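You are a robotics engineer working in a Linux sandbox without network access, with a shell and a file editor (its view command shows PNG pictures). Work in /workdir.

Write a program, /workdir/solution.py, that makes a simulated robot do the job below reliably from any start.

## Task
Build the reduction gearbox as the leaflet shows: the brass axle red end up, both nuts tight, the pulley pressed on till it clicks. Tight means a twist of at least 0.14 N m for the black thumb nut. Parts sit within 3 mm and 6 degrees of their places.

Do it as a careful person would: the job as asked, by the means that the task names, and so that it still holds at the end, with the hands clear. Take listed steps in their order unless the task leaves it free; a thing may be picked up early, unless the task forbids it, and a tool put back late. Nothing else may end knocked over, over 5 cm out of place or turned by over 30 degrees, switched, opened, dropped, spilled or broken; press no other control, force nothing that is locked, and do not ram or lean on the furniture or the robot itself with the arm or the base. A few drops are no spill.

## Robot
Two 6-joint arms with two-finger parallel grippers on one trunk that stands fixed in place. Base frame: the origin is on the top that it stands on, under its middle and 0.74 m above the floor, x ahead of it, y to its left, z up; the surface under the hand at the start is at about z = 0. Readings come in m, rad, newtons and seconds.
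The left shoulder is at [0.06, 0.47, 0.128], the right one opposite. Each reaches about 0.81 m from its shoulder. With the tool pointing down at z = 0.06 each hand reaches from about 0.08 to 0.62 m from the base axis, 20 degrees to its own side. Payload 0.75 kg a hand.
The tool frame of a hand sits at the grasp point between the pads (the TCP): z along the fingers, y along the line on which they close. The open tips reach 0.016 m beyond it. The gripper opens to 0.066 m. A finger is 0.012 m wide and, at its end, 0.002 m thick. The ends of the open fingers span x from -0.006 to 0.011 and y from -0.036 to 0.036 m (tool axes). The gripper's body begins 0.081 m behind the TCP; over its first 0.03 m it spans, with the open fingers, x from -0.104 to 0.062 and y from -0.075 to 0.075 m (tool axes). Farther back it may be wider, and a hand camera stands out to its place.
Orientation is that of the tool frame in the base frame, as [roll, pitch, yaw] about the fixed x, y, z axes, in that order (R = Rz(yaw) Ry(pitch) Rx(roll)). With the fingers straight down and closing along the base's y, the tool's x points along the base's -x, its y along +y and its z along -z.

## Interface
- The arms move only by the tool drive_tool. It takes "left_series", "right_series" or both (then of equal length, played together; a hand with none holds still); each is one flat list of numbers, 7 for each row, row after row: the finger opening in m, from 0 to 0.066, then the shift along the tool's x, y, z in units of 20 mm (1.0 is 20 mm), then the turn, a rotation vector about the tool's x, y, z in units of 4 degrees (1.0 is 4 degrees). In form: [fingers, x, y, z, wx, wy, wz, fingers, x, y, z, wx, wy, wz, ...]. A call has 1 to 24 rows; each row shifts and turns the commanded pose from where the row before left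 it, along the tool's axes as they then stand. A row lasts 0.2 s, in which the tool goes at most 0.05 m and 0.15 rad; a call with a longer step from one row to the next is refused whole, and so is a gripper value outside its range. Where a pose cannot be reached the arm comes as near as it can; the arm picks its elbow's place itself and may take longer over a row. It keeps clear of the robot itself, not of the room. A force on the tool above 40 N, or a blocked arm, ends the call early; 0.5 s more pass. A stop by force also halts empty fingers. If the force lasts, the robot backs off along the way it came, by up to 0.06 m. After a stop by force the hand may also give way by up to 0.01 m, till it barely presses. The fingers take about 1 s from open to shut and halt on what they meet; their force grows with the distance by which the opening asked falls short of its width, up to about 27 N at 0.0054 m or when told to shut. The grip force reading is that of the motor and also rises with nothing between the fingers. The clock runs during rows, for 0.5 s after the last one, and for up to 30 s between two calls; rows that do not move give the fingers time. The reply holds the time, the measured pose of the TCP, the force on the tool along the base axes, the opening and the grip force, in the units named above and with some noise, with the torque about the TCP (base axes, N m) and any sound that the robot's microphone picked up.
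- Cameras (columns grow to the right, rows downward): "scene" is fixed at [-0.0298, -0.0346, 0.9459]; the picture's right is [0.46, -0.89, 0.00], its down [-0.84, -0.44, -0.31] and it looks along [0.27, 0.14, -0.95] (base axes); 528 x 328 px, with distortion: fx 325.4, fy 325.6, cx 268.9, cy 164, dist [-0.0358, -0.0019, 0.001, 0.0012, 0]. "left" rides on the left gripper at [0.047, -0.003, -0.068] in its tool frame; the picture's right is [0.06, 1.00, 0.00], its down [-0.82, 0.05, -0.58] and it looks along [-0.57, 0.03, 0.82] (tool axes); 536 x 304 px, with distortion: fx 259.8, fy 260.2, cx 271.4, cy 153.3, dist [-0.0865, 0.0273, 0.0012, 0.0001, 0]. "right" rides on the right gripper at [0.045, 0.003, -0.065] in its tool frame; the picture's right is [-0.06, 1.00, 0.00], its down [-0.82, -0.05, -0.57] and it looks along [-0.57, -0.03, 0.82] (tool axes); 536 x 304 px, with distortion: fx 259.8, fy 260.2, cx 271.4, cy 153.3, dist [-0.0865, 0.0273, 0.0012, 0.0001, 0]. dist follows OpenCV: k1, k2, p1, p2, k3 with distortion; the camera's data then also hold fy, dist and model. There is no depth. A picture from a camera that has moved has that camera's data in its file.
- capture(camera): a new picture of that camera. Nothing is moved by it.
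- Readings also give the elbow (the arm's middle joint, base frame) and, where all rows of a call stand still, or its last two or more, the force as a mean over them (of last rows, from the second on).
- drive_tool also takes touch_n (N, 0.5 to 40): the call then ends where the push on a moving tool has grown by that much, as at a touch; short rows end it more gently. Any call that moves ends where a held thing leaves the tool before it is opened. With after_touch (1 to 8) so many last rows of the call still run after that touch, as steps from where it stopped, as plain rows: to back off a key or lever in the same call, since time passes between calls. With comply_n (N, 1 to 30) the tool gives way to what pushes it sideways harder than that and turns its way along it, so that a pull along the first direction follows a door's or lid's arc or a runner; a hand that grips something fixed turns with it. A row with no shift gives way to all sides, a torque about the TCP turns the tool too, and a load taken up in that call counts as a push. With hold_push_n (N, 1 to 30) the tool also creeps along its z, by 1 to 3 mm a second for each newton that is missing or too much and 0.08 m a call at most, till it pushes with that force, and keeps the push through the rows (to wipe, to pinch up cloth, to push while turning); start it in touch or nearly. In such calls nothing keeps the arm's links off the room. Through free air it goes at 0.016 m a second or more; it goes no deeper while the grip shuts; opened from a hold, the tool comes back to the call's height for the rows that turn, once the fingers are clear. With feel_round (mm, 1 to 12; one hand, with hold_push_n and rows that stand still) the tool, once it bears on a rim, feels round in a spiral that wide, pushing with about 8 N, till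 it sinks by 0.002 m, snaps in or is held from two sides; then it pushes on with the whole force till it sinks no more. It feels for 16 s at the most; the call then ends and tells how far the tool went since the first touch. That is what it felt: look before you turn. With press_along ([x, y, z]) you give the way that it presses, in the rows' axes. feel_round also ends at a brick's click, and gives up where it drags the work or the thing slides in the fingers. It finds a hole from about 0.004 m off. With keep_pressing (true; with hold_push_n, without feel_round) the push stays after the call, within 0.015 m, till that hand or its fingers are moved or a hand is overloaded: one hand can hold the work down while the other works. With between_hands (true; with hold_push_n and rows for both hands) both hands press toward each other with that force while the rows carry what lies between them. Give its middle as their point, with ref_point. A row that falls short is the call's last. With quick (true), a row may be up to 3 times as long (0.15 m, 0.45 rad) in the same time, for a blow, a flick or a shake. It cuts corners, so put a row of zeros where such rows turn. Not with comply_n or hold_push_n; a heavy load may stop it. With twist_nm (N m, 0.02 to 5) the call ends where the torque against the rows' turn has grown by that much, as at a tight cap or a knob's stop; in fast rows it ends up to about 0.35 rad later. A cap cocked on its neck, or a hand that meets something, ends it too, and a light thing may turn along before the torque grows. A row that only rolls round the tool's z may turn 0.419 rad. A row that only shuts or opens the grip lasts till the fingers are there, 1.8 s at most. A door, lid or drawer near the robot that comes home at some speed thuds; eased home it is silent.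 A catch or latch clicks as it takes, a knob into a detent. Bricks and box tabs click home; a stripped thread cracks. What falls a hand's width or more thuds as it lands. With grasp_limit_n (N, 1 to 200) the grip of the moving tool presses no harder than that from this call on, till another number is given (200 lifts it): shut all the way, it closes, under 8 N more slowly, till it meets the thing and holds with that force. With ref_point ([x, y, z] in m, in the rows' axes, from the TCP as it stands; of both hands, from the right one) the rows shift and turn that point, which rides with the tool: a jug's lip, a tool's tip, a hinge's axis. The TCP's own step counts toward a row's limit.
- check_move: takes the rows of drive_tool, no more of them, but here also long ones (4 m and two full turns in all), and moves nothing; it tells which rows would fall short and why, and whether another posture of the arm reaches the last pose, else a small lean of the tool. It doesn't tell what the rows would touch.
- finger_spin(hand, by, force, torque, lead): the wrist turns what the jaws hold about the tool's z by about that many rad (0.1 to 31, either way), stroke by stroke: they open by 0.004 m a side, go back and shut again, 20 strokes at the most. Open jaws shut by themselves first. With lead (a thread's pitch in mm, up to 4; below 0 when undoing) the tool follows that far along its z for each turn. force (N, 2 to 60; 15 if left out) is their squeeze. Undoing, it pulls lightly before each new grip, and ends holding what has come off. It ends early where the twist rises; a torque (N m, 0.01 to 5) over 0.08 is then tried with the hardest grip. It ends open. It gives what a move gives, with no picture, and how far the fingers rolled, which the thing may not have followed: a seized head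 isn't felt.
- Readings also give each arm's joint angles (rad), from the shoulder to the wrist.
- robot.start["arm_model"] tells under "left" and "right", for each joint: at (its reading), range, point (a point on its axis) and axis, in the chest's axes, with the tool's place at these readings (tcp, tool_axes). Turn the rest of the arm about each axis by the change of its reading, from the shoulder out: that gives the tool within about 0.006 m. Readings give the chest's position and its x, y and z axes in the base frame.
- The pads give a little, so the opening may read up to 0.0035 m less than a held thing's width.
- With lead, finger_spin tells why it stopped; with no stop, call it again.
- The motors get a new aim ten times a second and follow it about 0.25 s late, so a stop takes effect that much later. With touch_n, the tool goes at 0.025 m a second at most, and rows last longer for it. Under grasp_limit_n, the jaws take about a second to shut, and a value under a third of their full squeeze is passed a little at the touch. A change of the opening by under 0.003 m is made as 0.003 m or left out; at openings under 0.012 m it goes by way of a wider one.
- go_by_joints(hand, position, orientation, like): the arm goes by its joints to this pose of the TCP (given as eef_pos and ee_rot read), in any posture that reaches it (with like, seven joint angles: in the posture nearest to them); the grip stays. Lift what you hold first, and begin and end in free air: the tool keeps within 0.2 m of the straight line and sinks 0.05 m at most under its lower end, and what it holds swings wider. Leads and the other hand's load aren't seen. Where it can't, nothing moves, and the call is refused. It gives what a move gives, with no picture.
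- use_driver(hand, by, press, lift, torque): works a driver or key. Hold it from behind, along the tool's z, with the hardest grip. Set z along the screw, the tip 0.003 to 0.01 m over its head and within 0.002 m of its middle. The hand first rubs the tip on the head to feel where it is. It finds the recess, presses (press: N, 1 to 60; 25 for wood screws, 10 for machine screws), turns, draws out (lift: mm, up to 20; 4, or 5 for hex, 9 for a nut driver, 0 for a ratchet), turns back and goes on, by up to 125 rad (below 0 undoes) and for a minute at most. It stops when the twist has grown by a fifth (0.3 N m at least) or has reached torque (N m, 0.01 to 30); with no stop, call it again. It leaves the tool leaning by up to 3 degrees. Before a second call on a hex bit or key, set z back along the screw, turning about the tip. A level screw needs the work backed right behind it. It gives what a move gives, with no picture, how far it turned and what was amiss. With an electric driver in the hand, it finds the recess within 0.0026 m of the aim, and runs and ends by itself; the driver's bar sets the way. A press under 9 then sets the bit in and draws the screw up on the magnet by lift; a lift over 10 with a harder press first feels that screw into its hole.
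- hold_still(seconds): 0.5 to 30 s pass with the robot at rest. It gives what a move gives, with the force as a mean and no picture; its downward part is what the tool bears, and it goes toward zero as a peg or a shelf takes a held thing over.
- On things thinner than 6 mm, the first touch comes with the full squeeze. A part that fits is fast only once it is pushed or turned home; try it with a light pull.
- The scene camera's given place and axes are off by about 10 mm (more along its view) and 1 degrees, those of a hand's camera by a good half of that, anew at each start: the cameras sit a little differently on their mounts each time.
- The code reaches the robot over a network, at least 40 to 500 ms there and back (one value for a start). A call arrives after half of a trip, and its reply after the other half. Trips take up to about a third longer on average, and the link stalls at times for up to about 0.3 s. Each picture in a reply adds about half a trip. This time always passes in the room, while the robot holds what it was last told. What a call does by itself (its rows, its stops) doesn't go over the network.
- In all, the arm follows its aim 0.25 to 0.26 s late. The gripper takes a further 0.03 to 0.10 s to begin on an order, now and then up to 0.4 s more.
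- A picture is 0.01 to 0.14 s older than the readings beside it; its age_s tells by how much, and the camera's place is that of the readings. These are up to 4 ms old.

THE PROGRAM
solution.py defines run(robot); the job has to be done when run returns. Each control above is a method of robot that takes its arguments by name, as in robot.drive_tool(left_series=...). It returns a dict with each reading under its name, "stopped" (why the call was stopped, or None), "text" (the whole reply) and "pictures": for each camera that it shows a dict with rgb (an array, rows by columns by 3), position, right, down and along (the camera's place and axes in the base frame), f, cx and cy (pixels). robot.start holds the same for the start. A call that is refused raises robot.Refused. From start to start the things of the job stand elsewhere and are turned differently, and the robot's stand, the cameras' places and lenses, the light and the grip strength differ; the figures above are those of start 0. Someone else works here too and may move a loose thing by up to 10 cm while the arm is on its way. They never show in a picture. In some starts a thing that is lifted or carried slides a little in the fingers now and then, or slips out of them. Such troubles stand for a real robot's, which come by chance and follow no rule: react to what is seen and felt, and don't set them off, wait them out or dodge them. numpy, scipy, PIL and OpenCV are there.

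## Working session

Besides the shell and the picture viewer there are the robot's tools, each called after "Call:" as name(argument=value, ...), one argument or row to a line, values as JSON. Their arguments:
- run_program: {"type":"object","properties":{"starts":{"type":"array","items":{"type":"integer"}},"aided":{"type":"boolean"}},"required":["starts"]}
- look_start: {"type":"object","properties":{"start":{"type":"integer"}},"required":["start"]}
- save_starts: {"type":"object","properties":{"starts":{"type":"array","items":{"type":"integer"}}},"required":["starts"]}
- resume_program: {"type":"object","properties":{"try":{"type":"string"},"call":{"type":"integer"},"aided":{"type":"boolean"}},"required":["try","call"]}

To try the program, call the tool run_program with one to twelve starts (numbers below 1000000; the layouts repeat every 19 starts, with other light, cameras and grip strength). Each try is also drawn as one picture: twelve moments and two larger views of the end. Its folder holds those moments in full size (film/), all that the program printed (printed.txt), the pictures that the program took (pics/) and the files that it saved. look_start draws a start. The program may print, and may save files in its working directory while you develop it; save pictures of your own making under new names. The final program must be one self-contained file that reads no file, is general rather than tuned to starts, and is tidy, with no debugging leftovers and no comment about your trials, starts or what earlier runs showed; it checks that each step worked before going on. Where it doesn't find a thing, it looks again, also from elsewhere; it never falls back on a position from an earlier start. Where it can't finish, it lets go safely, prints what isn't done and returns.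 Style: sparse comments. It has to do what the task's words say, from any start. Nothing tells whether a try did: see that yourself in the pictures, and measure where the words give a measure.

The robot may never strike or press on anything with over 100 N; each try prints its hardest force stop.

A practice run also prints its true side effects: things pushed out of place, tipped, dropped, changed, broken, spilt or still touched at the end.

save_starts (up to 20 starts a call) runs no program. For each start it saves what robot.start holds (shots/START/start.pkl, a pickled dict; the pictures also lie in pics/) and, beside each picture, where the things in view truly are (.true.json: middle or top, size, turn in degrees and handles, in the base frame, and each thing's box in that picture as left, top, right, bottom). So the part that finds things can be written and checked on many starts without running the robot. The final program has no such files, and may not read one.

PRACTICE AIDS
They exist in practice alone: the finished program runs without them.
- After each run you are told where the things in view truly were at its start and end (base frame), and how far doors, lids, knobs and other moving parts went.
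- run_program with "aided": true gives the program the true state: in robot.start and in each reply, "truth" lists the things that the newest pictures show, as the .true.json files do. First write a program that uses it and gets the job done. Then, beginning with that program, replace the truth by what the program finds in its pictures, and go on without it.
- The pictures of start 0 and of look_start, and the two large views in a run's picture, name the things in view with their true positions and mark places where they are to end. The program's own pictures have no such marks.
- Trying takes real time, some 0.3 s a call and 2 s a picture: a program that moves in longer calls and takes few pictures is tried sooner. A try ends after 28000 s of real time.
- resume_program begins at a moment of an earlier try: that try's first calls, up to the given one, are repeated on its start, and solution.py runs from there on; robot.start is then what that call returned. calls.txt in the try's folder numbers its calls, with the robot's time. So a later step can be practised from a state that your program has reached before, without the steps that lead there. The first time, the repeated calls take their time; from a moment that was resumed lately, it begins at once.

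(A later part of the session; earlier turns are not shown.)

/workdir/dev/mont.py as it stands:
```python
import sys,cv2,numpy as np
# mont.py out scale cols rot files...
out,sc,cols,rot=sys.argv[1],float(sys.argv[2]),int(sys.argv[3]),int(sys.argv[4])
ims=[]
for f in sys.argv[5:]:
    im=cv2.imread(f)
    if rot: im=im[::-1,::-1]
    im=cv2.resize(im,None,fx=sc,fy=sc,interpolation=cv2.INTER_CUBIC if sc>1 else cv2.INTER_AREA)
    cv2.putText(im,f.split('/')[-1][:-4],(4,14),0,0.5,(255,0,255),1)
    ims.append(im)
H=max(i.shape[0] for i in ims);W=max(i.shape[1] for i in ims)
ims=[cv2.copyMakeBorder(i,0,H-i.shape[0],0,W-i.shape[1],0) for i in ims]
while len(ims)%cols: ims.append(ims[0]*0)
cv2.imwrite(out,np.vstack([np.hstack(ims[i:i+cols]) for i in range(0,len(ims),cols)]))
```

```bash
cd /workdir && sed -n 530,745p src/g_job.py
```

```text
        trace('=== lay down', part.form, best[0], None if best[1] is None else best[1][:3, 3])  # dev
        if best[1] is None:
            return False
        self.patience += 4
        self.set_down(*best[1:])
        return True

    def tip_over(self):
        """Sets an upturned load on its rim. A gear cannot stand so; it is turned on till it topples onto its foot."""
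        part, best = self.load, (np.inf, None)
        topples = 'gear' in part.kind
        lean = slant(self.hold) + np.copysign(radians(112 if topples else 85), -slant(self.hold))
        for spot in itertools.islice(self.free_spots(part), 40):
            poses = [frame(R, spot[:3, 3] - R @ self.hold[:3, 3]) for R in (tool_down(yaw, lean) for yaw in YAWS)]
            poses = [(0., self.lowered(T, 0)) for T in poses]
            best = min(best, self.room.best_pose(self.arm, poses, opening(part), [part], (0, 15, CRUISE)),
                       key=lambda option: option[0])
            if best[0] < 4:
                break
        trace('=== tip over', part.form, np.degrees(lean), best[0], None if best[1] is None else (best[1][:3, 3], self.arm.joints(best[1])))  # dev
        if best[1] is None:
            return False
        pose = best[1] @ self.hold
        self.set_down(best[1], 0)
        middle = apply(pose, [0, 0, part.shape.height / 2])
        part.become(part.kind if topples else 'lying ' + part.kind, flat(*middle[:2], atan2(-pose[1, 2], -pose[0, 2])))
        part.lost = topples
        return True

    def lowered(self, T, floor):
        """T at the height where the load rests on floor, or the gripper's body is just clear of it."""
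        load = apply(T @ self.hold, self.load.shape.points)[:, 2].min()
        fingers, body = (apply(T, points)[:, 2].min() for points in hand_points(round(opening(self.load))))
        return shift(0, 0, -min(load - floor, fingers, body - 10)) @ T

    def set_down(self, T, floor):
        part = self.load
        self.travel(self.raised(T, floor + 14))
        self.see_load(self.look())
        self.arm.go(shift(0, 0, -2) @ self.lowered(T, floor), 4, learn=False)
        trace('set down', (self.arm.pose() @ self.hold)[:3, 3], self.arm.force)  # dev
        part.pose = level(self.arm.pose() @ self.hold, floor)
        self.let_go(opening(part), 40)

    def let_go(self, gap, rise):
        self.load = None
        self.arm.ease()
        self.arm.fingers(gap)
        self.move(shift(0, 0, rise) @ self.arm.pose(), 10)
        self.arm.fingers(OPEN)


# ---------------------------------------------------------------- the assembly

WATCHED = spread_of(2, 2, 0.05, 0.05, 0.05, 0.5)
THREAD = 6.
TIGHT = 0.215
HARDEST_PUSH = 30.


class Job(Handler):
    """Fits the parts to the bed. A part that has been let go on its place is placed, till it is seen to be home."""

    def __init__(self, robot):
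        super().__init__(robot)
        self.placed, self.felt_home = None, False
        self.done = self.turned = 0

    def see_bed(self, view, spread, reach):
        bed, others = self.bed, [part for part in (self.load, self.placed) if part]
        fit = view.match(bed.shape, bed.pose, (1, 1, 0), spread, others)
        if reach:
            other = view.match(bed.shape, bed.pose, (reach, reach, 0), spread, others)
            fit = other if other.support > fit.support + 0.05 else fit
        if reach and fit.support < 0.55 and fit.seen > 0.3:
            other = view.match(bed.shape, view.hunt(bed.shape, bed.pose, 30, others), (3, 3, 0), spread, others)
            fit = other if other.support > max(0.55, fit.support + 0.1) and other.seen > 0.3 else fit
        trace('bed', fit.support, fit.seen, untwist(inv(bed.pose) @ fit.pose) * [1, 1, 1, 57, 57, 57], 'at', fit.pose[:3, 3], 'true', true_of('bed', fit.pose), view=view, fits=[(bed.shape, fit.pose, others)])  # dev
        if fit.support < 0.4 or fit.seen < 0.12:
            return fit._replace(spread=spread)
        bed.pose = fit.pose
        return fit

    def watch_bed(self, step):
        """Makes sure where the bed is, by looks at the whole of it."""
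        bed = self.bed
        for attempt in range(4):
            if attempt == 2:
                self.find(bed)
            bed.pose = level(bed.pose, 0)
            yaws = heading(bed.pose) + pi / 2 + attempt % 2 * 0.6 + YAWS[::2]
            view = self.look_at(apply(bed.pose, [step.x / 2, 0, BED_HEIGHT]), 150, yaws, aheads=(-10,))
            if view and self.see_bed(view, self.doubt(view, bed.pose, 2), 7).support > 0.55:
                bed.pose = level(bed.pose, 0)
                return
        raise Trouble('the bed is not seen well')

    def over(self, step, z, T, aside=(0, 0), turn=0.):
        """The tool's pose, turned about like T, that holds the load upright over its place."""
        goal = self.bed.pose @ shift(step.x + aside[0], aside[1], z)
        if self.load.shape.round:
            turn += heading(inv(goal) @ T @ self.hold)
        return goal @ flat(0, 0, turn) @ inv(self.hold)

    def foot(self, step):
        """Where the load's foot is, from its place on the bed's underside."""
        return (inv(self.bed.pose) @ self.arm.pose() @ self.hold)[:3, 3] - [step.x, 0, 0]

    def beside_post(self, step, T, way):
        """A pose of the held bridge from which one of the posts is in view."""
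        poses = [self.over(step, step.mouth + 20, T, way * np.array(aside))
                 for aside in ((75, 40), (75, -40), (55, 45), (55, -45), (25, 45), (25, -45), (0, 45))]
        return min(poses, key=lambda P: self.hazard(self.arm.joints(P)) + max(6, self.room.strain(self.arm, P)))

    def approach(self, step, T, watched):
        """Comes down to the mouth from look to look. The bridge would hide the bed, so it comes from the sides."""
        spread = None
        for station, z in enumerate((max(100, step.mouth + 35), step.mouth + 16, step.mouth + 6)):
            beside = station < 2 and not self.load.shape.round
            goal = self.beside_post(step, T, 1 - 2 * station) if beside else self.over(step, z, T)
            if station:
                self.move(goal, 12)
            else:
                self.travel(goal)
            view = self.look()
            self.see_load(view)
            wobble = own_axes(self.arm.wobble(view.q), self.bed.pose)
            if station:
                fit = self.see_bed(view, spread + wobble * (1 if beside else 0.3), 3 * beside)
            elif watched:
                fit = self.see_bed(view, WATCHED + wobble, 3)
            else:
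                fit = self.see_bed(view, self.doubt(view, self.bed.pose, 2), 7)
                if fit.support < 0.55 or fit.seen < 0.2:
                    self.watch_bed(step)
                    return self.approach(step, T, True)
            if fit.support < 0.33 < fit.seen or beside and fit.support < 0.45 and self.room.early():
                raise Trouble('the bed is not seen where it was')
            spread = fit.spread

    def hover(self, step, T, aside):
        """Holds the load just above the mouth, and well over the spot."""
        for _ in range(4):
            foot = self.foot(step)
            clear = 2 < foot[2] - step.mouth < 9
            trace('hover', aside, foot - [0, 0, step.mouth])  # dev
            if clear and norm(foot[:2] - aside) < 0.4:
                break
            goal = self.over(step, foot[2] if clear else step.mouth + 6, T, aside if foot[2] > step.mouth + 2 else foot)
            self.follow([self.arm.finely(goal, self.hold[:3, 3])], learn=clear)

    def bear(self, step, T, aside, z, force, wiggle=0.):
        """Lets the load bear down toward height z, while it circles and turns a little."""
        turn = wiggle * (0.08 if self.load.shape.round else 0.008)
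        round_trip = [(0, 0, 0), (1, 0, 1), (0, 1, -1), (-1, 0, 1), (0, -1, -1), (1, 0, 0), (0, 0, 0)]
        poses = [self.over(step, z, T, aside + wiggle * np.array(xy), turn * way)
                 for *xy, way in (np.repeat(round_trip, 2, 0) if wiggle else round_trip[:1])]
        self.arm.press(poses, self.hold[:3, 3], force)
        trace('  bear', force, wiggle, 'to', z, self.foot(step), self.arm.force, sounds(self.arm))  # dev
        self.check_grip()

    def sink(self, step, T, aside, goal, wiggles):
        """Lets the load sink to a height. Where it halts, each (force, size) of wiggles is tried."""
        while (z := self.foot(step)[2]) > goal:
            for force, size in [(4, 0), *wiggles]:
                self.bear(step, T, aside, min(z - 2.5, step.mouth - 1), force, size)
                if self.foot(step)[2] < max(z - 1, goal):
                    break
            else:
                return False
        return True

    def enter(self, step, T, sweep):
        """Tries the likeliest spots one after the other, till the load sinks into the mouth or takes the thread."""
        spots = grid(*[np.arange(-3, 3.1, 0.25)] * 2)
        gaps = norm(spots[:, None] - spots, axis=2)
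        belief = (1 + (spots ** 2).sum(1) / 1.5) ** -2.5
        bite, wiggles = 3.5, [(4, 0.8)] if sweep else [(5, 1), (9, 1.5)]
        if not self.load.shape.round:
            bite, wiggles = 8.5, [(5, 1), (6, 1.5), (7, 2)]
        for attempt in range(8):
            aside = spots[((gaps < 0.9) @ belief).argmax()]
            if attempt:
                self.move(self.over(step, step.mouth + 7, T, self.foot(step)), 4)
                self.see_load(self.look())
            self.hover(step, T, aside)
            if self.sink(step, T, aside, step.mouth - bite, wiggles) and not sweep:
                return (aside + self.foot(step)[:2]) / 2
            if sweep and self.start_thread(step, T, sweep):
                return aside
            belief *= 1 - 0.85 * np.exp(-(norm(spots - aside, axis=1) / 1.1) ** 4)
        raise Trouble(f'the {step.kind} did not go in')

    def lower(self, step, T, aside):
        """Leads the load down to where it is let go."""
        self.sink(step, T, aside, step.low + 1.5, [(5, 1), (7, 1.5), (9, 2), (12, 2)])
        z = self.foot(step)[2]
        wedged = step.kind == 'bridge plate' and z > step.seat + 4 and self.room.early()
        if wedged or z > step.mouth - min(8, (step.mouth - step.low) / 2):
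            raise Trouble(f'the {step.kind} did not go down')
        if step.low == step.seat and z > step.seat:
            self.bear(step, T, aside, z - 2, 4)

    def press_on(self, step, T, aside):
        """Presses the held pulley harder and harder, till it clicks."""
        self.sink(step, T, aside, step.seat + 3, [(5, 1), (7, 1.5)])
        for force in range(8, 50, 4):
            z = self.foot(step)[2]
            if self.clicked() or z < step.seat - 3.5 or self.arm.force[2] > HARDEST_PUSH:
                return
            self.bear(step, T, aside, max(step.seat, z - 1), force)

    def clicked(self):
        return 'snap' in self.arm.heard or 'click' in self.arm.heard

    def push(self, step, height):
```

```bash
cd /workdir && cat src/f_world.py
```

```text
# ---------------------------------------------------------------- the table

# Survey poses round a shoulder: radius, degrees toward the other arm, degrees of lean.
SURVEY = [(150, -10, -18), (205, 35, -27), (205, 80, -27), (300, 85, -10), (300, 57, -10), (300, 28, -10),
          (300, 0, -10), (420, 15, 0), (450, 35, 0), (500, 52, 5), (470, 68, 0)]
LOOSE = {'rack': 1, 'green gear': 1, 'yellow gear': 1, 'pulley': 1, 'white gear': 1, 'thumb nut': 2, 'short collar': 1,
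         'long collar': 1, 'motor': 1}
REST_HEIGHT, BED_HEIGHT = 12., 22.
ON_TABLE = spread_of(4, 4, 0.1, 0.1, 0.1, 4)


def own_axes(spread, pose, axes=np.eye(4)):
    """A twist's covariance, given along axes, in the frame of pose."""
    A = adjoint(inv(pose) @ axes)
    return A @ spread @ A.T


def level(pose, floor):
    return flat(*pose[:2, 3], heading(pose), floor)


def apart(a, b):
    return norm(a[:2, 3] - b[:2, 3])


def sight(view, shape, floor=0., doubt=1., others=(), most=3):
    """Likely places of a shape in a picture, the best first, as (merit, fit).

    doubt tells how many times worse than a calibrated one the camera's pose is known.
    """
    found = []
    proposals = view.proposals(shape, floor, view.eye + 200 * view.camera[:3, 2], 300, most, others)
    if shape.radius > 40 and len(shape.paint) == 1:
        proposals += [(colour, pose @ flat(0, 0, pi)) for colour, pose in proposals]
    for colour, pose in proposals:
        if view.outline(shape, pose, others)[1] < (0.7 if shape.round else 0.35):
            continue
        spread = ON_TABLE + own_axes(spread_of(1.5, 1.5, 1.5, 0.3, 0.3, 0.3), pose, view.camera) * doubt ** 2
        fit = view.match(shape, pose, (5, 5, 0), spread, others)
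        if shape.radius > 40:
            fit = view.fit(shape, pose, spread, others, fit.pose, (8, 6, 4, 3, 2, 1.5) if doubt > 2 else (3, 2, 1.5))
        if fit.seen > (0.8 if shape.round else 0.4):
            found.append((fit.support * min(1., 0.5 + 0.7 * colour), fit))
    return sorted(found, key=lambda pair: -pair[0])


def gather(views, kind, floor, doubt, least, taken=()):
    """Groups the sightings of a kind by place. Gives (thing, sightings), the best attested first."""
    groups, tolerance = [], 10 * doubt
    found = [(merit, view, fit) for view in views for merit, fit in sight(view, SHAPES[kind], floor, doubt)]
    for merit, view, fit in sorted(found, key=lambda item: -item[0]):
        pose = level(fit.pose, floor)
        if merit < least or any(thing.covers(pose) for thing in taken):
            continue
        for group in groups:
            thing = group[1]
            aligned = thing.shape.round or abs(heading(inv(pose) @ thing.pose)) < 0.3
            if aligned and apart(thing.pose, pose) < tolerance:
                break
        else:
            group = [0., Thing(kind, pose), []]
            groups.append(group)
        group[0] += (merit - least + 0.05) * fit.seen
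        group[2].append((view, group[1], fit))
    return [group[1:] for group in sorted(groups, key=lambda group: -group[0])]


# ---------------------------------------------------------------- planning

TIP = 18.
TRUNK = Shape(cores=[(0, 52, 0, 110), (0, 18, 0, 900)])
ARM_FOOT = Shape(cores=[(0, 95, 0, 20), (0, 55, 0, 170)])
REST = Shape(blocks=[(62, 13, 0, REST_HEIGHT)])


def finger_section(z):
    """A finger's back, front and thickness at these places along the tool."""
    return (np.interp(z, [-70, -45, -20, TIP], values)
            for values in ([-30, -24, -15, -4], [30, 27, 16, 10], [40, 33, 20, 2]))


@lru_cache(None)
def hand_points(gap):
    """Points on the fingers, and on the gripper's body with its camera."""
    levels = np.arange(TIP, -70, -6.)
    back, front, thick = finger_section(levels)
    fingers = np.vstack([np.c_[back + (front - back) * u, side * (gap / 2 + thick * v), levels] for side in (-1, 1)
                         for u, v in ((0, 0), (1, 0), (0, .5), (1, .5), (0, 1), (.5, 1), (1, 1))])
    wide = 42 + gap / 2
    body = np.vstack([grid(np.linspace(-104, 62, 12), [-25, 0, 25], [-81, -111, -150]),
                      grid([-30, 0, 30], np.linspace(-wide, wide, 9), [-81, -111]),
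                      grid([64], [-21, 0, 21], [-56]), grid([80], [-21, 21], [-75])])
    return fingers, body


def hand_distances(points, gap):
    """How near points in the tool's frame come to the fingers, and to the gripper's body."""
    x, y, z = points[:, 0], abs(points[:, 1]), points[:, 2]
    back, front, thick = finger_section(z)
    fingers = np.max([back - x, x - front, gap / 2 - y, y - gap / 2 - thick, z - TIP], 0)
    body = np.min([np.max([abs(x - middle) - length, y - width, z - end], 0) for middle, length, width, end
                   in ((-21, 83, 25, -81), (0, 30, 42 + gap / 2, -81), (55, 10, 21, -56))], 0)
    return fingers.min(), body.min()


class Room:
    """What is known of the things round the robot."""

    def __init__(self, arms):
        self.things, self.mishaps = [], []
        self.fixtures = [(TRUNK, np.eye(4))] + [(ARM_FOOT, flat(*arm.shoulder[:2])) for arm in arms]
        self.leaflet, self.neighbour, self.wall = 1000, -1000, max(arm.shoulder[1] for arm in arms) + 25

    def furnish(self, bridge):
        """Places the bridge's rest, and from it the leaflet, the next kit on the right and the wall on the left."""
        x, y = bridge.pose[:2, 3]
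        self.fixtures[3:] = [(REST, level(bridge.pose, 0))]
        self.leaflet, self.neighbour, self.wall = x + 145, y - 315, max(self.wall, y + 545)

    def ours(self, pose):
        return pose[1, 3] > self.neighbour

    def early(self):
        """Whether little has gone wrong in this step so far, so that a doubt is worth a new attempt."""
        return len(self.mishaps) < 4

    def all(self, kind):
        return [thing for thing in self.things if thing.kind == kind]

    def known(self, *but):
        return [thing for thing in self.things if thing not in but and not thing.lost]

    def near(self, thing):
        return [other for other in self.known(thing) if apart(other.pose, thing.pose) < 160 + other.shape.radius]

    def clearance(self, points, but=(), fixtures_only=False):
        centre = points.mean(0)
        spread = norm(points - centre, axis=1).max() + 40
        solids = self.fixtures + [(thing.shape, thing.pose) for thing in self.known(*but) if not fixtures_only]
        return min([40.] + [shape.distance(apply(inv(pose), points)).min() for shape, pose in solids
                            if norm(pose[:2, 3] - centre[:2]) < spread + shape.radius
                            and points[:, 2].min() < pose[2, 3] + shape.height + 40])

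    def strain(self, arm, T):
        """How awkward a pose is for the arm's joints; infinite where it is out of reach."""
        q = arm.joints(T)
        if not 0.5 <= q[2] <= 2.7 or abs(q[3]) > 1.2 or q[4] < 0.4 or np.minimum(q - arm.low, arm.high - q).min() < 0.1:
            return np.inf
        return ((max(0, 1.15 - q[2]) / 0.35) ** 2 + 0.4 * q[3] ** 2 + 0.03 * q[5] ** 2 + max(0, q[4] - 1.9) * 5
                + arm.cramped(T))

    def margins(self, arm, T, gap, but):
        """The room that is left to the fingers, the gripper's body, the forearm, the elbow and before the leaflet."""
        fingers, body = (apply(T, points) for points in hand_points(gap))
        corners = np.vstack([apply(thing.pose, thing.shape.points) for thing in self.known(*but)] + [np.zeros(3)])
        near_fingers, near_body = hand_distances(apply(inv(T), corners), gap)
        joints, points = arm.chain(arm.joints(T))[2], np.vstack([fingers, body])
        return np.array([min(self.clearance(fingers, but), near_fingers) - 1,
                         min(self.clearance(body, but), near_body, body[:, 2].min()) - 4,
                         self.clearance(np.linspace(joints[2], joints[3], 12), but, True) - 36,
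                         self.wall - joints[2, 1],
                         (self.leaflet + 0.45 * points[:, 2] - points[:, 0])[points[:, 2] < 280].min(initial=999)])

    def risk(self, arm, T, gap, but=()):
        """How near the hand comes to things; infinite where it would touch."""
        margins = self.margins(arm, T, gap, but)
        if margins.min() < 0:
            return np.inf
        return (1 - margins[[0, 1, 4]] / [8, 25, 80]).clip(0) ** 2 @ [3, 3, 28]

    def best_pose(self, arm, poses, gap, but=(), rises=(0.,)):
        """The cheapest of (cost, pose) pairs that the arm reaches freely, also when raised by rises.

        A pose like one at which something went wrong costs more.
        """
        def repeats(T):
            return sum(apart(T, M) < 30 and np.trace(T[:3, :3].T @ M[:3, :3]) > 2.95 for M in self.mishaps)

        rated = [(cost + 2 * repeats(T) + max(self.strain(arm, shift(0, 0, z) @ T) for z in (rises[0], rises[-1])), T)
                 for cost, T in poses]
        best = np.inf, None
        for cost, T in sorted(rated, key=lambda pair: pair[0]):
            if cost >= best[0]:
                break
            cost += max(self.risk(arm, shift(0, 0, rise) @ T, gap, but) for rise in rises)
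            if cost < best[0] and (cost := cost + arm.squeeze(T)) < best[0]:
                best = cost, T
        return best
```

```bash
cd /workdir && sed -n 288,297p src/g_job.py; cat src/b_shapes.py; cat dev/env.py; ls runs/046_start67 | head -50
```

```text
GRIPS = {
    'motor': Grip(24, 8, 27), 'steel axle': Grip(6, 26, 48), 'brass axle': Grip(6, 28, 50),
    'long collar': Grip(13, 3, 18), 'short collar': Grip(13, 1.2, 9),
    'white gear': Grip(18, 7.2, 16), 'yellow gear': Grip(18, 7.2, 16), 'green gear': Grip(16, 7.2, 14),
    'bridge plate': Grip(24, -2, 6), 'thumb nut': Grip(22, 2.5, 12), 'pulley': Grip(34, 2, 14),
    'lying motor': Grip(24, 3, 21, 1),
    'lying steel axle': Grip(6, -0.7, 6, 8), 'lying brass axle': Grip(6, -0.7, 6, 4),
    'lying long collar': Grip(13, 0.5, 12, 2), 'lying short collar': Grip(13, 0.5, 12),
    'lying thumb nut': Grip(22, 3, 19), 'lying pulley': Grip(34, 8, 26),


# ---------------------------------------------------------------- shapes

def circle(x, r, z):
    n = max(12, int(2.2 * r))
    a = (np.arange(n) + 0.5) * 2 * pi / n
    return np.c_[x + r * np.cos(a), r * np.sin(a), np.full(n, z), -np.sin(a), np.cos(a), np.zeros(n)]


def segment(a, b, step=4.):
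    a, b = np.array(a, float), np.array(b, float)
    n = max(2, int(norm(b - a) / step))
    t = (np.arange(n)[:, None] + 0.5) / n
    return np.c_[a + t * (b - a), np.tile((b - a) / norm(b - a), (n, 1))]


def tooth_edges(count, z):
    pitch, edges = 2 * pi / count, []
    for side in (-1, 1):
        tip, root = (rot(0, 0, side * half * pitch) @ [0.6 * (count + out), 0, z]
                     for half, out in ((0.12, 2), (0.34, -2)))
        edges.append(np.r_[(tip + root) / 2, (tip - root) / norm(tip - root)])
    edges.append([0.6 * (count + 2) - 0.15, 0, z, 0, 1, 0])
    pairs = np.reshape(edges, (-1, 3))
    return np.vstack([(pairs @ rot(0, 0, -k * pitch)).reshape(-1, 6) for k in range(count)])


class Shape:
    """Upright solids along the x axis, with the origin in the middle of the foot.

    rounds and cores: (x, radius, bottom, top), with and without clean edges; blocks: (half length,
    half width, bottom, top); rings: (x, radius, height); teeth: (count, bottom, top); paint:
    (colour, x, radius or half sizes, height).
    """

    def __init__(self, rounds=(), cores=(), blocks=(), rings=(), teeth=None, paint=()):
        self.rounds, self.blocks, self.rings, self.teeth, self.paint = rounds, blocks, rings, teeth, paint
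        self.cores = [*cores] + ([(0, 0.6 * teeth[0] - 0.5, *teeth[1:])] if teeth else [])
        self.solids = [*rounds, *self.cores]
        self.height = max(solid[3] for solid in [*self.solids, *blocks])
        self.round = not blocks
        self.radius = max([solid[1] for solid in self.solids] + [block[0] for block in blocks])
        edges = [circle(*ring) for ring in rings] + [circle(x, r, z) for x, r, *ends in rounds for z in ends]
        for length, width, *ends in blocks:
            for side, z in itertools.product((-1, 1), ends):
                edges += [segment((5 - length, side * width, z), (length - 5, side * width, z), 6),
                          segment((side * length, 5 - width, z), (side * length, width - 5, z))]
        self.fixed = np.vstack(edges + [np.zeros((0, 6))])
        self.lumps = [np.vstack([circle(x, r, z)[:, :3] for z in ends]) for x, r, *ends in self.solids]
        self.lumps += [grid(np.linspace(-length, length, 17), [-width, width], ends) for length, width, *ends in blocks]
        self.points, self.rest = np.vstack([*self.lumps, np.zeros(3)]), np.eye(4)
        if teeth:
            self.fine = tooth_edges(teeth[0], teeth[2])
            self.blurred = np.vstack([circle(0, 0.6 * teeth[0] + 0.3, z) for z in teeth[1:]])

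    def carrying(self, part, x, z):
        """This shape with another one standing on it."""
        def moved(rows, across):
            return [(row[0] + across, row[1], *(height + z for height in row[2:])) for row in rows]

        cores = moved(part.cores, x)
        if part.teeth:
            cores.append((x, 0.6 * part.teeth[0] + 1.5, z + part.teeth[1], z + part.teeth[2]))
        return Shape([*self.rounds, *moved(part.rounds, x)], self.cores + cores, [*self.blocks, *moved(part.blocks, 0)],
                     [*self.rings, *moved(part.rings, x)], paint=self.paint[:1])

    def edges(self, eye, fine=True):
        """Rows of point and direction, for the edges that can be seen from eye."""
        edges = [self.fixed]
        if self.teeth:
            edges.append(self.fine if fine and norm(eye) < TEETH_RANGE else self.blurred)
        for x, r, bottom, top in self.rounds:
            bearing = atan2(eye[1], eye[0] - x)
            half = acos(min(1, r / max(hypot(eye[0] - x, eye[1]), 1e-6)))
            if half > 0.5 and top - bottom > 4:
                for a in (bearing - half, bearing + half):
                    foot = x + r * cos(a), r * sin(a)
                    edges.append(segment((*foot, bottom + 1), (*foot, top - 1), 2.5))
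        edges = np.vstack(edges)
        return edges[~self.hides(edges[:, :3], eye)]

    def hides(self, points, eye, slack=0.3):
        way = eye - points
        way[abs(way) < 1e-9] = 1e-9
        hidden = np.zeros(len(points), bool)
        for x, r, bottom, top in self.solids:
            out = points[:, :2] - [x, 0]
            a, b = (way[:, :2] ** 2).sum(1), (out * way[:, :2]).sum(1)
            root = np.sqrt(np.maximum(b * b - a * ((out ** 2).sum(1) - (r - slack) ** 2), 0))
            levels = (np.array([[bottom + slack], [top - slack]]) - points[:, 2]) / way[:, 2]
            hidden |= (np.maximum((-b - root) / a, levels.min(0)).clip(0)
                       < np.minimum((root - b) / a, levels.max(0)).clip(None, 1))
        for length, width, bottom, top in self.blocks:
            low = (np.array([-length, -width, bottom]) + slack - points) / way
            high = (np.array([length, width, top]) - slack - points) / way
            hidden |= np.minimum(low, high).max(1).clip(0) < np.maximum(low, high).min(1).clip(None, 1)
        return hidden

    def distance(self, points):
        x, y, z = points.T
        sides = [(np.hypot(x - at, y) - r, bottom, top) for at, r, bottom, top in self.solids]
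        sides += [(np.maximum(abs(x) - length, abs(y) - width), bottom, top)
                  for length, width, bottom, top in self.blocks]
        return np.min([np.maximum(side, np.maximum(bottom - z, z - top)) for side, bottom, top in sides], 0)


class Tipped:
    """A round part that lies on its side with its top toward +x; rest is its upright frame."""
    round, teeth = False, None

    def __init__(self, upright, paint):
        self.upright, self.paint = upright, paint
        self.rest = frame(rot(0, pi / 2, 0), (-upright.height / 2, 0, upright.radius))
        self.radius, self.height = max(upright.radius, upright.height / 2), 2 * upright.radius
        self.lumps = [apply(self.rest, lump) for lump in upright.lumps]
        self.points = apply(self.rest, upright.points)

    def edges(self, eye):
        edges = self.upright.edges(apply(inv(self.rest), eye), fine=False)
        return np.c_[apply(self.rest, edges[:, :3]), edges[:, 3:] @ self.rest[:3, :3].T]

    def hides(self, points, eye, slack=0.3):
        return self.upright.hides(apply(inv(self.rest), points), apply(inv(self.rest), eye), slack)

    def distance(self, points):
        return self.upright.distance(apply(inv(self.rest), points))


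TEETH_RANGE = 260.
POCKET, FIRST, MIDDLE, OUTPUT, POSTS = -55., -25., 7.4, 42.2, (-84., 84.)
BUSHES = FIRST, MIDDLE, OUTPUT
SLOTS = {-38.: 'steel axle', 0.: 'steel axle', 38.: 'brass axle'}
SHAPES = {
    'bed': Shape(blocks=[(97.85, 31.95, 0.5, 21.9)],
                 rounds=[(x, 7.42, 22, 33.7) for x in BUSHES] + [(x, 6.35, 22, 66.5) for x in POSTS]
                 + [(x, 2.73, 66.5, 79.7) for x in POSTS],
                 rings=[(POCKET, 12.2, 22), (OUTPUT, 12, 22)] + [(x, 3.95, 34) for x in BUSHES],
                 paint=[('blue', 0, (98, 32), 19), ('red', OUTPUT, 12, 22)]),
    'bridge plate': Shape(blocks=[(95.9, 11.9, 0, 6)],
                          rings=[(x, 3.4, 6) for x in BUSHES + POSTS] + [(OUTPUT, 9, 6)],
                          paint=[('pale', 0, (96, 12), 6), ('red', OUTPUT, 9, 6)]),
    'rack': Shape(blocks=[(56, 13, 0, 3.8)], rounds=[(x, 7.9, 3.8, 17.5) for x in SLOTS],
                  rings=[(x, 3, 4.8) for x in (-19, 19)],
                  paint=[('dark', 0, (56, 13), 4), ('red', 38, 3.5, 65)]),
    'motor': Shape(rounds=[(0, 11.65, 1, 27.8)], teeth=(14, 28, 36.2), paint=[('brass', 0, 9, 35)]),
    'steel axle': Shape(rounds=[(0, 2.87, 1, 52.85)], rings=[(0, 1.96, 54.1)]),
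    'brass axle': Shape(rounds=[(0, 2.87, 1, 64.85)], rings=[(0, 1.96, 66.1)]),
    'long collar': Shape(rounds=[(0, 6.42, 0.3, 17.7)], rings=[(0, 3.15, 17.45)], paint=[('black', 0, 7.5, 9)]),
    'short collar': Shape(rounds=[(0, 6.38, 0.4, 8.65)], rings=[(0, 3.15, 8.4)], paint=[('orange', 0, 7, 5)]),
    'white gear': Shape(teeth=(36, 0, 6), cores=[(0, 8.5, 6, 16)], rings=[(0, 3.17, 16)],
                        paint=[('pale', 0, 21, 6), ('dark', 0, 5, 14)]),
    'yellow gear': Shape(teeth=(40, 0, 6), cores=[(0, 8.5, 6, 16)], rings=[(0, 3.17, 16)],
                         paint=[('yellow', 0, 24, 5)]),
    'green gear': Shape(teeth=(44, 0, 6), rounds=[(0, 8, 6, 14)], rings=[(0, 3.17, 14)],
                        paint=[('green', 0, 26.5, 5)]),
    'thumb nut': Shape(rounds=[(0, 10.85, 3, 11.9)], rings=[(0, 3, 11.9)], paint=[('black', 0, 11.5, 6)]),
    'pulley': Shape(rounds=[(0, 17, 0.7, 14)], paint=[('red', 0, 17.5, 8)]),
    'upturned white gear': Shape(teeth=(36, 10, 16), cores=[(0, 8.5, 0, 10)], rings=[(0, 3.17, 16)],
                                 paint=[('pale', 0, 21, 16), ('dark', 0, 4, 16)]),
    'upturned yellow gear': Shape(teeth=(40, 10, 16), cores=[(0, 8.5, 0, 10)], rings=[(0, 3.17, 16)],
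                                  paint=[('yellow', 0, 24, 14)]),
    'upturned green gear': Shape(teeth=(44, 8, 14), cores=[(0, 8, 0, 8)], rings=[(0, 3.17, 14)],
                                 paint=[('green', 0, 26.5, 12)]),
    'upturned thumb nut': Shape(rounds=[(0, 10.85, 0.1, 9), (0, 7.9, 9, 11.9)]),
    'upturned pulley': Shape(rounds=[(0, 17, 0.7, 14)], rings=[(0, 3, 14)]),
}
SHAPES.update({'lying ' + kind: Tipped(SHAPES[kind], paint) for kind, paint in {
    'motor': [('odd', -4, (14, 11), 14), ('brass', 14, 6, 14)],
    'steel axle': [('odd', 0, (27, 3.5), 3)],
    'brass axle': [('odd', 0, (33, 3.5), 3), ('red', 28, 4, 3)],
    'long collar': [('black', 0, (9, 6.5), 7)],
    'short collar': [('orange', 0, (5, 6.5), 7)],
    'thumb nut': [('black', 0, (6, 11), 11)],
    'pulley': [('red', 0, (8, 17), 17)]}.items()})
# What tells an underside: a colour, a radius where it is and one where it is not.
UNDERSIDES = {'thumb nut': ('brass', 5.7, 9.7), 'pulley': ('black', 1.2, 9)}


class Thing:
    """Something on the table. Its form is its kind, with a word in front where it does not stand upright."""

    def __init__(self, kind, pose):
        self.kind = self.form = kind
        self.pose = self.home = pose
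        self.shape, self.lost = SHAPES[kind], False

    def shaped(self, form):
        return self.shape if form == self.form else SHAPES[form]

    def become(self, form, pose):
        self.shape, self.form, self.pose, self.lost = self.shaped(form), form, pose, False

    @property
    def lying(self):
        return self.form.startswith('lying')

    @property
    def upturned(self):
        return self.form.startswith('upturned')

    def covers(self, pose):
        """Whether the middle of pose lies within this thing's outline, on the same level."""
        return self.shape.distance(apply(inv(self.pose) @ pose, [[0, 0, 3.5]]))[0] < 3
import sys,glob,os; sys.path.insert(0,'/workdir/dev')
from sheet import *
for _f in sorted(glob.glob('/workdir/src/*.py')): exec(compile(open(_f).read(),_f,'exec'))
np.set_printoptions(suppress=True,linewidth=200,precision=2)
class FakeRobot:
    def __init__(s,st): s.start=st
    def check_move(s,**k): return {'text':'ok'}
def setup(L):
    R=FakeRobot(L[0][2]); arms={s:Arm(R,s) for s in('left','right')}
    for s,a in arms.items():
        a.mount=View(R.start['pictures'][s],a).fit_mount()[0]
    return R,arms
def views(L,arms,tags=None):
    o={}
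    for i,tag,c,p,last in pics(L):
        if c in arms and (tags is None or tag in tags):
            arms[c].read(last); o[i]=View(p,arms[c]); o[i].tag=tag; o[i].idx=i
    return o
NAMES={'gearbox bed':'bed','pinion motor':'motor','short steel axle':'steel axle','long output axle':'brass axle','white nylon gear':'white gear','yellow nylon gear':'yellow gear','green nylon gear':'green gear','black thumb nut':'thumb nut','output pulley':'pulley'}
def truth(L):
    o=[]
    for e in L:
        for t in e[2].get('truth') or []:
            k=NAMES.get(t['name'],t['name'])
            if k in SHAPES and not any(u.kind==k and norm(u.pose[:2,3]-np.array(t['centre'][:2])*1000)<5 for u in o):
                o.append(Thing(k,flat(t['centre'][0]*1000,t['centre'][1]*1000,radians(t['yaw']),t['foot_top_z'][0]*1000)))
    b=[u for u in o if u.kind=='brass axle']
    if b: o.append(Thing('rack',flat(b[0].pose[0,3],b[0].pose[1,3]+38,-pi/2)))
    return o
def overlay(v,items,sc=2,mask=True,crop=None):
    im=cv2.resize(v.rgb,None,fx=sc,fy=sc,interpolation=cv2.INTER_CUBIC)
    if mask:
        for c in cv2.findContours(v.free.copy(),cv2.RETR_LIST,cv2.CHAIN_APPROX_NONE)[0]: cv2.polylines(im,[((c+.5)*sc).astype(np.int32)],True,(0,255,0),1)
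    for shape,pose,others in items:
        e=v.outline(shape,pose,others)[0]
        for u in v.project(apply(inv(v.camera)@pose,e[:,:3])): cv2.circle(im,(int((u[0]+.5)*sc),int((u[1]+.5)*sc)),1,(255,0,255),-1)
    if crop is not None:
        u=(v.project(apply(inv(v.camera),crop[0]))*sc).astype(int);w=crop[1]
        im=cv2.copyMakeBorder(im,w,w,w,w,0);u=u.clip(0,np.array(im.shape[1::-1])-2*w);im=im[u[1]:u[1]+2*w,u[0]:u[0]+2*w]
    return im
def sight_truth(V,T,reach,minsup=0.55,kinds=None):
    S=[]
    for v in V.values():
        v.prepare()
        for t in T:
            if t.kind in('steel axle','brass axle') or (kinds and t.kind not in kinds): continue
            d=norm(t.pose[:3,3]-v.eye);oth=[u for u in T if u is not t and norm(u.pose[:3,3]-t.pose[:3,3])<150]
            if d>420 or v.outline(t.shape,t.pose,oth)[1]<(0.9 if t.shape.round else 0.45): continue
            p=t.pose
            if reach>8: p=v.search(t.shape,p,(reach,reach,0),2,oth,np.radians([-4,0,4]))
            turns=np.arange(6)/6*2*pi/t.shape.teeth[0] if t.shape.teeth else (0,)
            p=v.search(t.shape,p,(4,4,0),0.6,oth,turns)
            A=adjoint(inv(p)@v.camera)
            sp=A@(spread_of(8,8,8,3,3,3) if reach>8 else spread_of(1.5,1.5,1.5,.4,.4,.4))@A.T+spread_of(3,3,.1,.1,.1,3)
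            f=v.fit(t.shape,p,sp,oth,reaches=(8,6,4,3,2,1.5) if reach>8 else (3,2,1.5))
            if f.support>minsup: S.append((v,t,f))
    return S
def calib_truth(run,tags=None):
    L=load(run);R,arms=setup(L);V=views(L,arms,tags);T=truth(L)
    for t in T: t.true=t.pose.copy()
    S=sight_truth(V,T,36,0.6,('bed','bridge plate'));calibrate(S)
    S=sight_truth(V,T,12,0.55);calibrate(S)
    S=sight_truth(V,T,4,0.45);w=calibrate(S)
    for v in V.values(): v.prepare();v.wob=w.get(v,np.zeros(6))
    return L,arms,V,T,S
def cached(r):
    import pickle
    c,T=pickle.load(open('/workdir/dev/cal.pkl','rb'))[r];L=load(r);R=FakeRobot(L[0][2]);arms={s:Arm(R,s) for s in c}
    for s,a in arms.items(): a.errors,a.offset,a.mount=c[s]
    return L,arms,views(L,arms),[Thing(*t) for t in T]
def trace(*a,**k): pass
def checkpoint(*a,**k): pass
def sample(*a): pass
def true_of(*a): pass
def sounds(*a): pass
import pickle as _pk
def loadjob(run,call=None):
    class _U(_pk.Unpickler):
        def persistent_load(s,p): return None if p[0] in('robot','view') else SHAPES[p[1]] if p[0]=='shape' else globals()[p[1]]
    fs=sorted(glob.glob(f'/workdir/runs/{run}/ck_{"*" if call is None else "%04d"%call}_*.pkl'))
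    return _U(open(fs[0],'rb')).load()
def jobviews(run):
    job=loadjob(run);L=load(run.rstrip('/')+'/');return job,L,views(L,{a.side:a for a in job.arms})
def tr(L,i,kind):
    return [(np.array(t['centre'])*1000,t['foot_top_z'][0]*1000,t['tilt']) for t in L[i][2].get('truth') or [] if NAMES.get(t['name'],t['name'])==kind]
calls.txt
ck_0073_step.pkl
ck_0132_step.pkl
ck_0165_step.pkl
ck_0180_step.pkl
ck_0184_recovered.pkl
ck_0232_step.pkl
ck_0236_recovered.pkl
ck_0242_step.pkl
ck_0246_recovered.pkl
ck_0252_step.pkl
ck_0256_recovered.pkl
ck_0263_step.pkl
ck_0267_recovered.pkl
ck_0273_step.pkl
ck_0277_recovered.pkl
ck_0284_step.pkl
ck_0288_recovered.pkl
ck_0294_step.pkl
ck_0298_recovered.pkl
ck_0305_step.pkl
ck_0309_recovered.pkl
ck_0315_step.pkl
ck_0319_recovered.pkl
ck_0326_step.pkl
ck_0330_recovered.pkl
ck_0336_step.pkl
ck_0340_recovered.pkl
ck_0347_step.pkl
ck_0351_recovered.pkl
film
film.png
log.pkl
pics
printed.txt
solution.py
trace.txt
v0077.jpg
v0080.jpg
v0082.jpg
v0084.jpg
v0087.jpg
v0092.jpg
v0094.jpg
v0096.jpg
v0110.jpg
v0114.jpg
v0136.jpg
v0139.jpg
v0141.jpg
```

```bash
cd /workdir && awk '/^ *1(7[0-9]|8[0-9]|9[0-9])|^ *2[0-4][0-9]/' runs/046_start67/trace.txt | cut -c1-230 | head -120; head -c 600 runs/046_start67/trace.txt
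```

```text
[73] calib right [ 1.2  0.6 -0.5 -2.  -1.7 -1.8 -0.  -0.  -0.  -0.1 -0.  -0. ] [-0.1 -0.2 -1.4 -0.1 -0.1 -0. ]
[73] calib left [-0.6  0.3 -0.2  3.2  0.2 -0.8 -0.  -0.  -0.   0.1 -0.  -0.1] [ 0.4 -0.7 -1.5  0.4  0.  -0. ]
[73]   found bed [260.4 -58.7] 15
[73]   found bridge plate [368.8 -46.5] 10
[73]   found rack [181.1 237.3] 3
[73]   found green gear [367.4 117.2] 5
[73]   found yellow gear [430.  -30.9] 8
[73]   found pulley [ 256.3 -276.7] 3
[73]   found white gear [ 159.8 -147.9] 5
[73]   found thumb nut [192.3 138.5] 5
[73]   found thumb nut [140.6 -20.9] 7
[73]   found short collar [25
```

```bash
cd /workdir && awk -F'[][]' '$2>=165 && $2<=250' runs/046_start67/trace.txt | cut -c1-250 | head -90
```

```text
[165] bed 0.82 0.94 [ 0.1 -0.3  0.5 -0.2 -0.1  0.1] at [260.  -59.2   0.5] true None
[165] inspect steel axle 0.73 0.77 [ 0.2 -0.1 -0. ] or 0.72 [0.2 0.1 0.6] true None
[165] === plan Step(kind='steel axle', x=7.4, seat=22, low=22, mouth=34) steel axle 0.61 left lean 8.00 [-1.1 -0.1  2.3  0.   1.  -2.5]
[169] sees steel axle 0.80 0.75 [ 0.4  0.1  0.1 -0.  -0.   0. ] in tool [  7.1  -0.1 126.8] true None
[171] settled 0 [-0.1  1.7 -1.4] [0.1 0.6 0.5]
[172] sees steel axle 0.86 0.78 [ 0.3  0.1  0.1 -0.  -0.   0. ] in tool [13.4 -1.5 79.5] true None
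[173] settled 0 [ 0.1 -0.2 -0.6] [-0.3 -1.1  0.3]
[174] sees steel axle 0.83 0.78 [ 0.7 -0.2  0.2  0.  -0.   0. ] in tool [ 7.6 -0.4 48.6] true None
[175] settled 0 [ 0.6 -0.7  0.4] [0.4 0.1 0.2]
[176] sees steel axle 0.79 0.78 [-0.1 -0.   0.2  0.  -0.  -0. ] in tool [ 5.5  0.1 45. ] true None
[177] shut 4.60 33.00 [ 0.2 -0.3  0.5]
[179] held 4.60 0.83 0.71 moved [ 0.8 -0.1  0. ] up [-9.3  0.2] est [179.9 238.8  36.3] true None
[179] === deliver 0.23 22 [-1.2  0.7  1.1 -0.   1.2 -0. ]
[180] TROUBLE the part slipped out of the fingers ['stopped in row 7 (left hand): the held thing left the tool; the commanded pose is now the measured one']
[186] search steel axle [(np.float64(0.68), 'lying steel axle', array([144., 254.,   0.]), 0.24), (np.float64(0.5), 'steel axle', array([176., 242.,   4.]), -1.56)] true None
[189] search steel axle [(np.float64(0.75), 'lying steel axle', array([148., 257.,   0.]), 0.3), (np.float64(0.73), 'lying steel axle', array([149., 258.,   0.]), 0.28)] true None
[193] search steel axle [(np.float64(0.75), 'lying steel axle', array([149., 257.,   0.]), 0.28), (np.float64(0.73), 'lying steel axle', array([149., 257.,   0.]), 0.28)] true None
[193] === plan Step(kind='steel axle', x=7.4, seat=22, low=22, mouth=34) lying steel axle 1.31 left lean 35.00 [-1.7  0.   2.5  0.6  1.  -2.4]
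[197] sees lying steel axle 0.64 0.83 [-2.9  2.1  0.   0.   0.  -2. ] in tool [ -4.2  -1.2 161.4] true None
[199] settled 0 [-0.2 -0.5  0.2] [-1.3 -0.1  0.6]
[200] sees lying steel axle 0.59 0.78 [-1.  0.  0.  0.  0.  0.] in tool [ 7.4  0.5 38.9] true None
[201] settled 0 [-0.3  0.8 -0.6] [-0.6 -0.3  0.3]
[202] sees lying steel axle 0.62 0.75 [0. 0. 0. 0. 0. 0.] in tool [ 1.2 -0.9 28.2] true None
[203] settled 0 [-0.4 -0.5  1.5] [-0.9  2.4  5.3]
[204] sees lying steel axle 0.67 0.75 [0. 0. 0. 0. 0. 0.] in tool [-0.8  0.2 25.7] true None
[205] shut 4.60 32.90 [-1.2  2.1  5.2]
[207] held 4.60 0.73 1.00 moved [20.7 -0.1 13.9] up [23.1  0.1] est [170.5 261.1  12.1] true None
[207] === deliver 0.17 22 [-1.3  0.6  1.3  0.3  1.   2. ]
[212] held 4.60 0.71 1.00 moved [-0.2 -0.5 -0. ] up [23.   0.6] est [260.2 -52.4 100.9] true None
[212] bed 0.72 0.93 [-0.4 -0.1  0.7  0.1  0.2 -0.1] at [260.  -59.6   0.7] true None
[214] held 4.60 0.74 1.00 moved [ 0.1  0.3 -0.1] up [22.9  0.4] est [260.3 -55.3  50.2] true None
[214] bed 0.75 0.93 [-0.1 -0.  -0.1  0.   0.  -0. ] at [260.1 -59.7   0.6] true None
[216] held 4.60 0.72 1.00 moved [-0.1 -0.6 -0. ] up [23.  1.] est [260.4 -51.6  39.5] true None
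[216] bed 0.73 0.92 [-0.  -0.1 -0.1  0.  -0.  -0. ] at [260.2 -59.8   0.5] true None
[216] hover [0. 0.] [2.4 0.8 5. ]
[217] hover [0. 0.] [-0.2  0.   5.7]
[218]   bear 4 0 to 33 [-0.3 -0.  30.1] [ 0.1 -0.4  1.1] 
[219]   bear 4 0 to 27.57 [ 0.3  0.9 24.5] [0.  0.8 0.4] 
[220]   bear 4 0 to 22.01 [ 0.2  0.6 19.2] [-0.1  0.3  1.1] 
[228] bed 0.81 0.82 [ 0.9  0.1  0.6 -0.2  0.   0. ] at [260.2 -58.8   0.6] true None
[228] inspect steel axle 0.16 0.77 [-0.7 -0.1  0.6] or 0.26 [-0.7  0.5 11.3] true None
[230] bed 0.76 0.85 [-0.7  0.6  0.1  0.3  0.2 -0.1] at [259.5 -59.5   0.1] true None
[230] inspect steel axle 0.22 0.78 [ 0.  0. -0.] or 0.23 [0.1 0.2 4.1] true None
[232] bed 0.77 0.89 [ 0.2 -0.7  0.4 -0.1  0.   0.1] at [260.3 -59.4   0.4] true None
[232] inspect steel axle 0.20 0.77 [-0.2  0.2 -0.7] or 0.19 [-0.1  0.2  1.9] true None
[232] TROUBLE the steel axle is not on its place 
[238] search steel axle [(np.float64(0.78), 'lying steel axle', array([259., -73.,  22.]), 3.01)] true None
[240] search steel axle [(np.float64(0.8), 'lying steel axle', array([258., -73.,  22.]), 3.03), (np.float64(0.73), 'lying steel axle', array([258., -73.,  22.]), 3.03)] true None
[242] search steel axle [(np.float64(0.79), 'lying steel axle', array([257., -73.,  22.]), 3.03), (np.float64(0.75), 'lying steel axle', array([258., -73.,  22.]), 3.03)] true None
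[242] TROUBLE the steel axle is out of reach 
[248] search steel axle [(np.float64(0.69), 'lying steel axle', array([261., -73.,  22.]), -0.12)] true None
[250] search steel axle [(np.float64(0.8), 'lying steel axle', array([258., -73.,  22.]), 3.03), (np.float64(0.74), 'lying steel axle', array([258., -73.,  22.]), -0.1)] true None
```

```bash
cd /workdir && ls runs/046_start67/v02[0-3]* && python3 dev/mont.py /tmp/m.png 0.75 2 0 runs/046_start67/v0197.jpg runs/046_start67/v0204.jpg runs/046_start67/v0207.jpg runs/046_start67/v0216.jpg
```

```text
runs/046_start67/v0200.jpg
runs/046_start67/v0202.jpg
runs/046_start67/v0204.jpg
runs/046_start67/v0207.jpg
runs/046_start67/v0212.jpg
runs/046_start67/v0214.jpg
runs/046_start67/v0216.jpg
runs/046_start67/v0228.jpg
runs/046_start67/v0230.jpg
runs/046_start67/v0232.jpg
runs/046_start67/v0238.jpg
```

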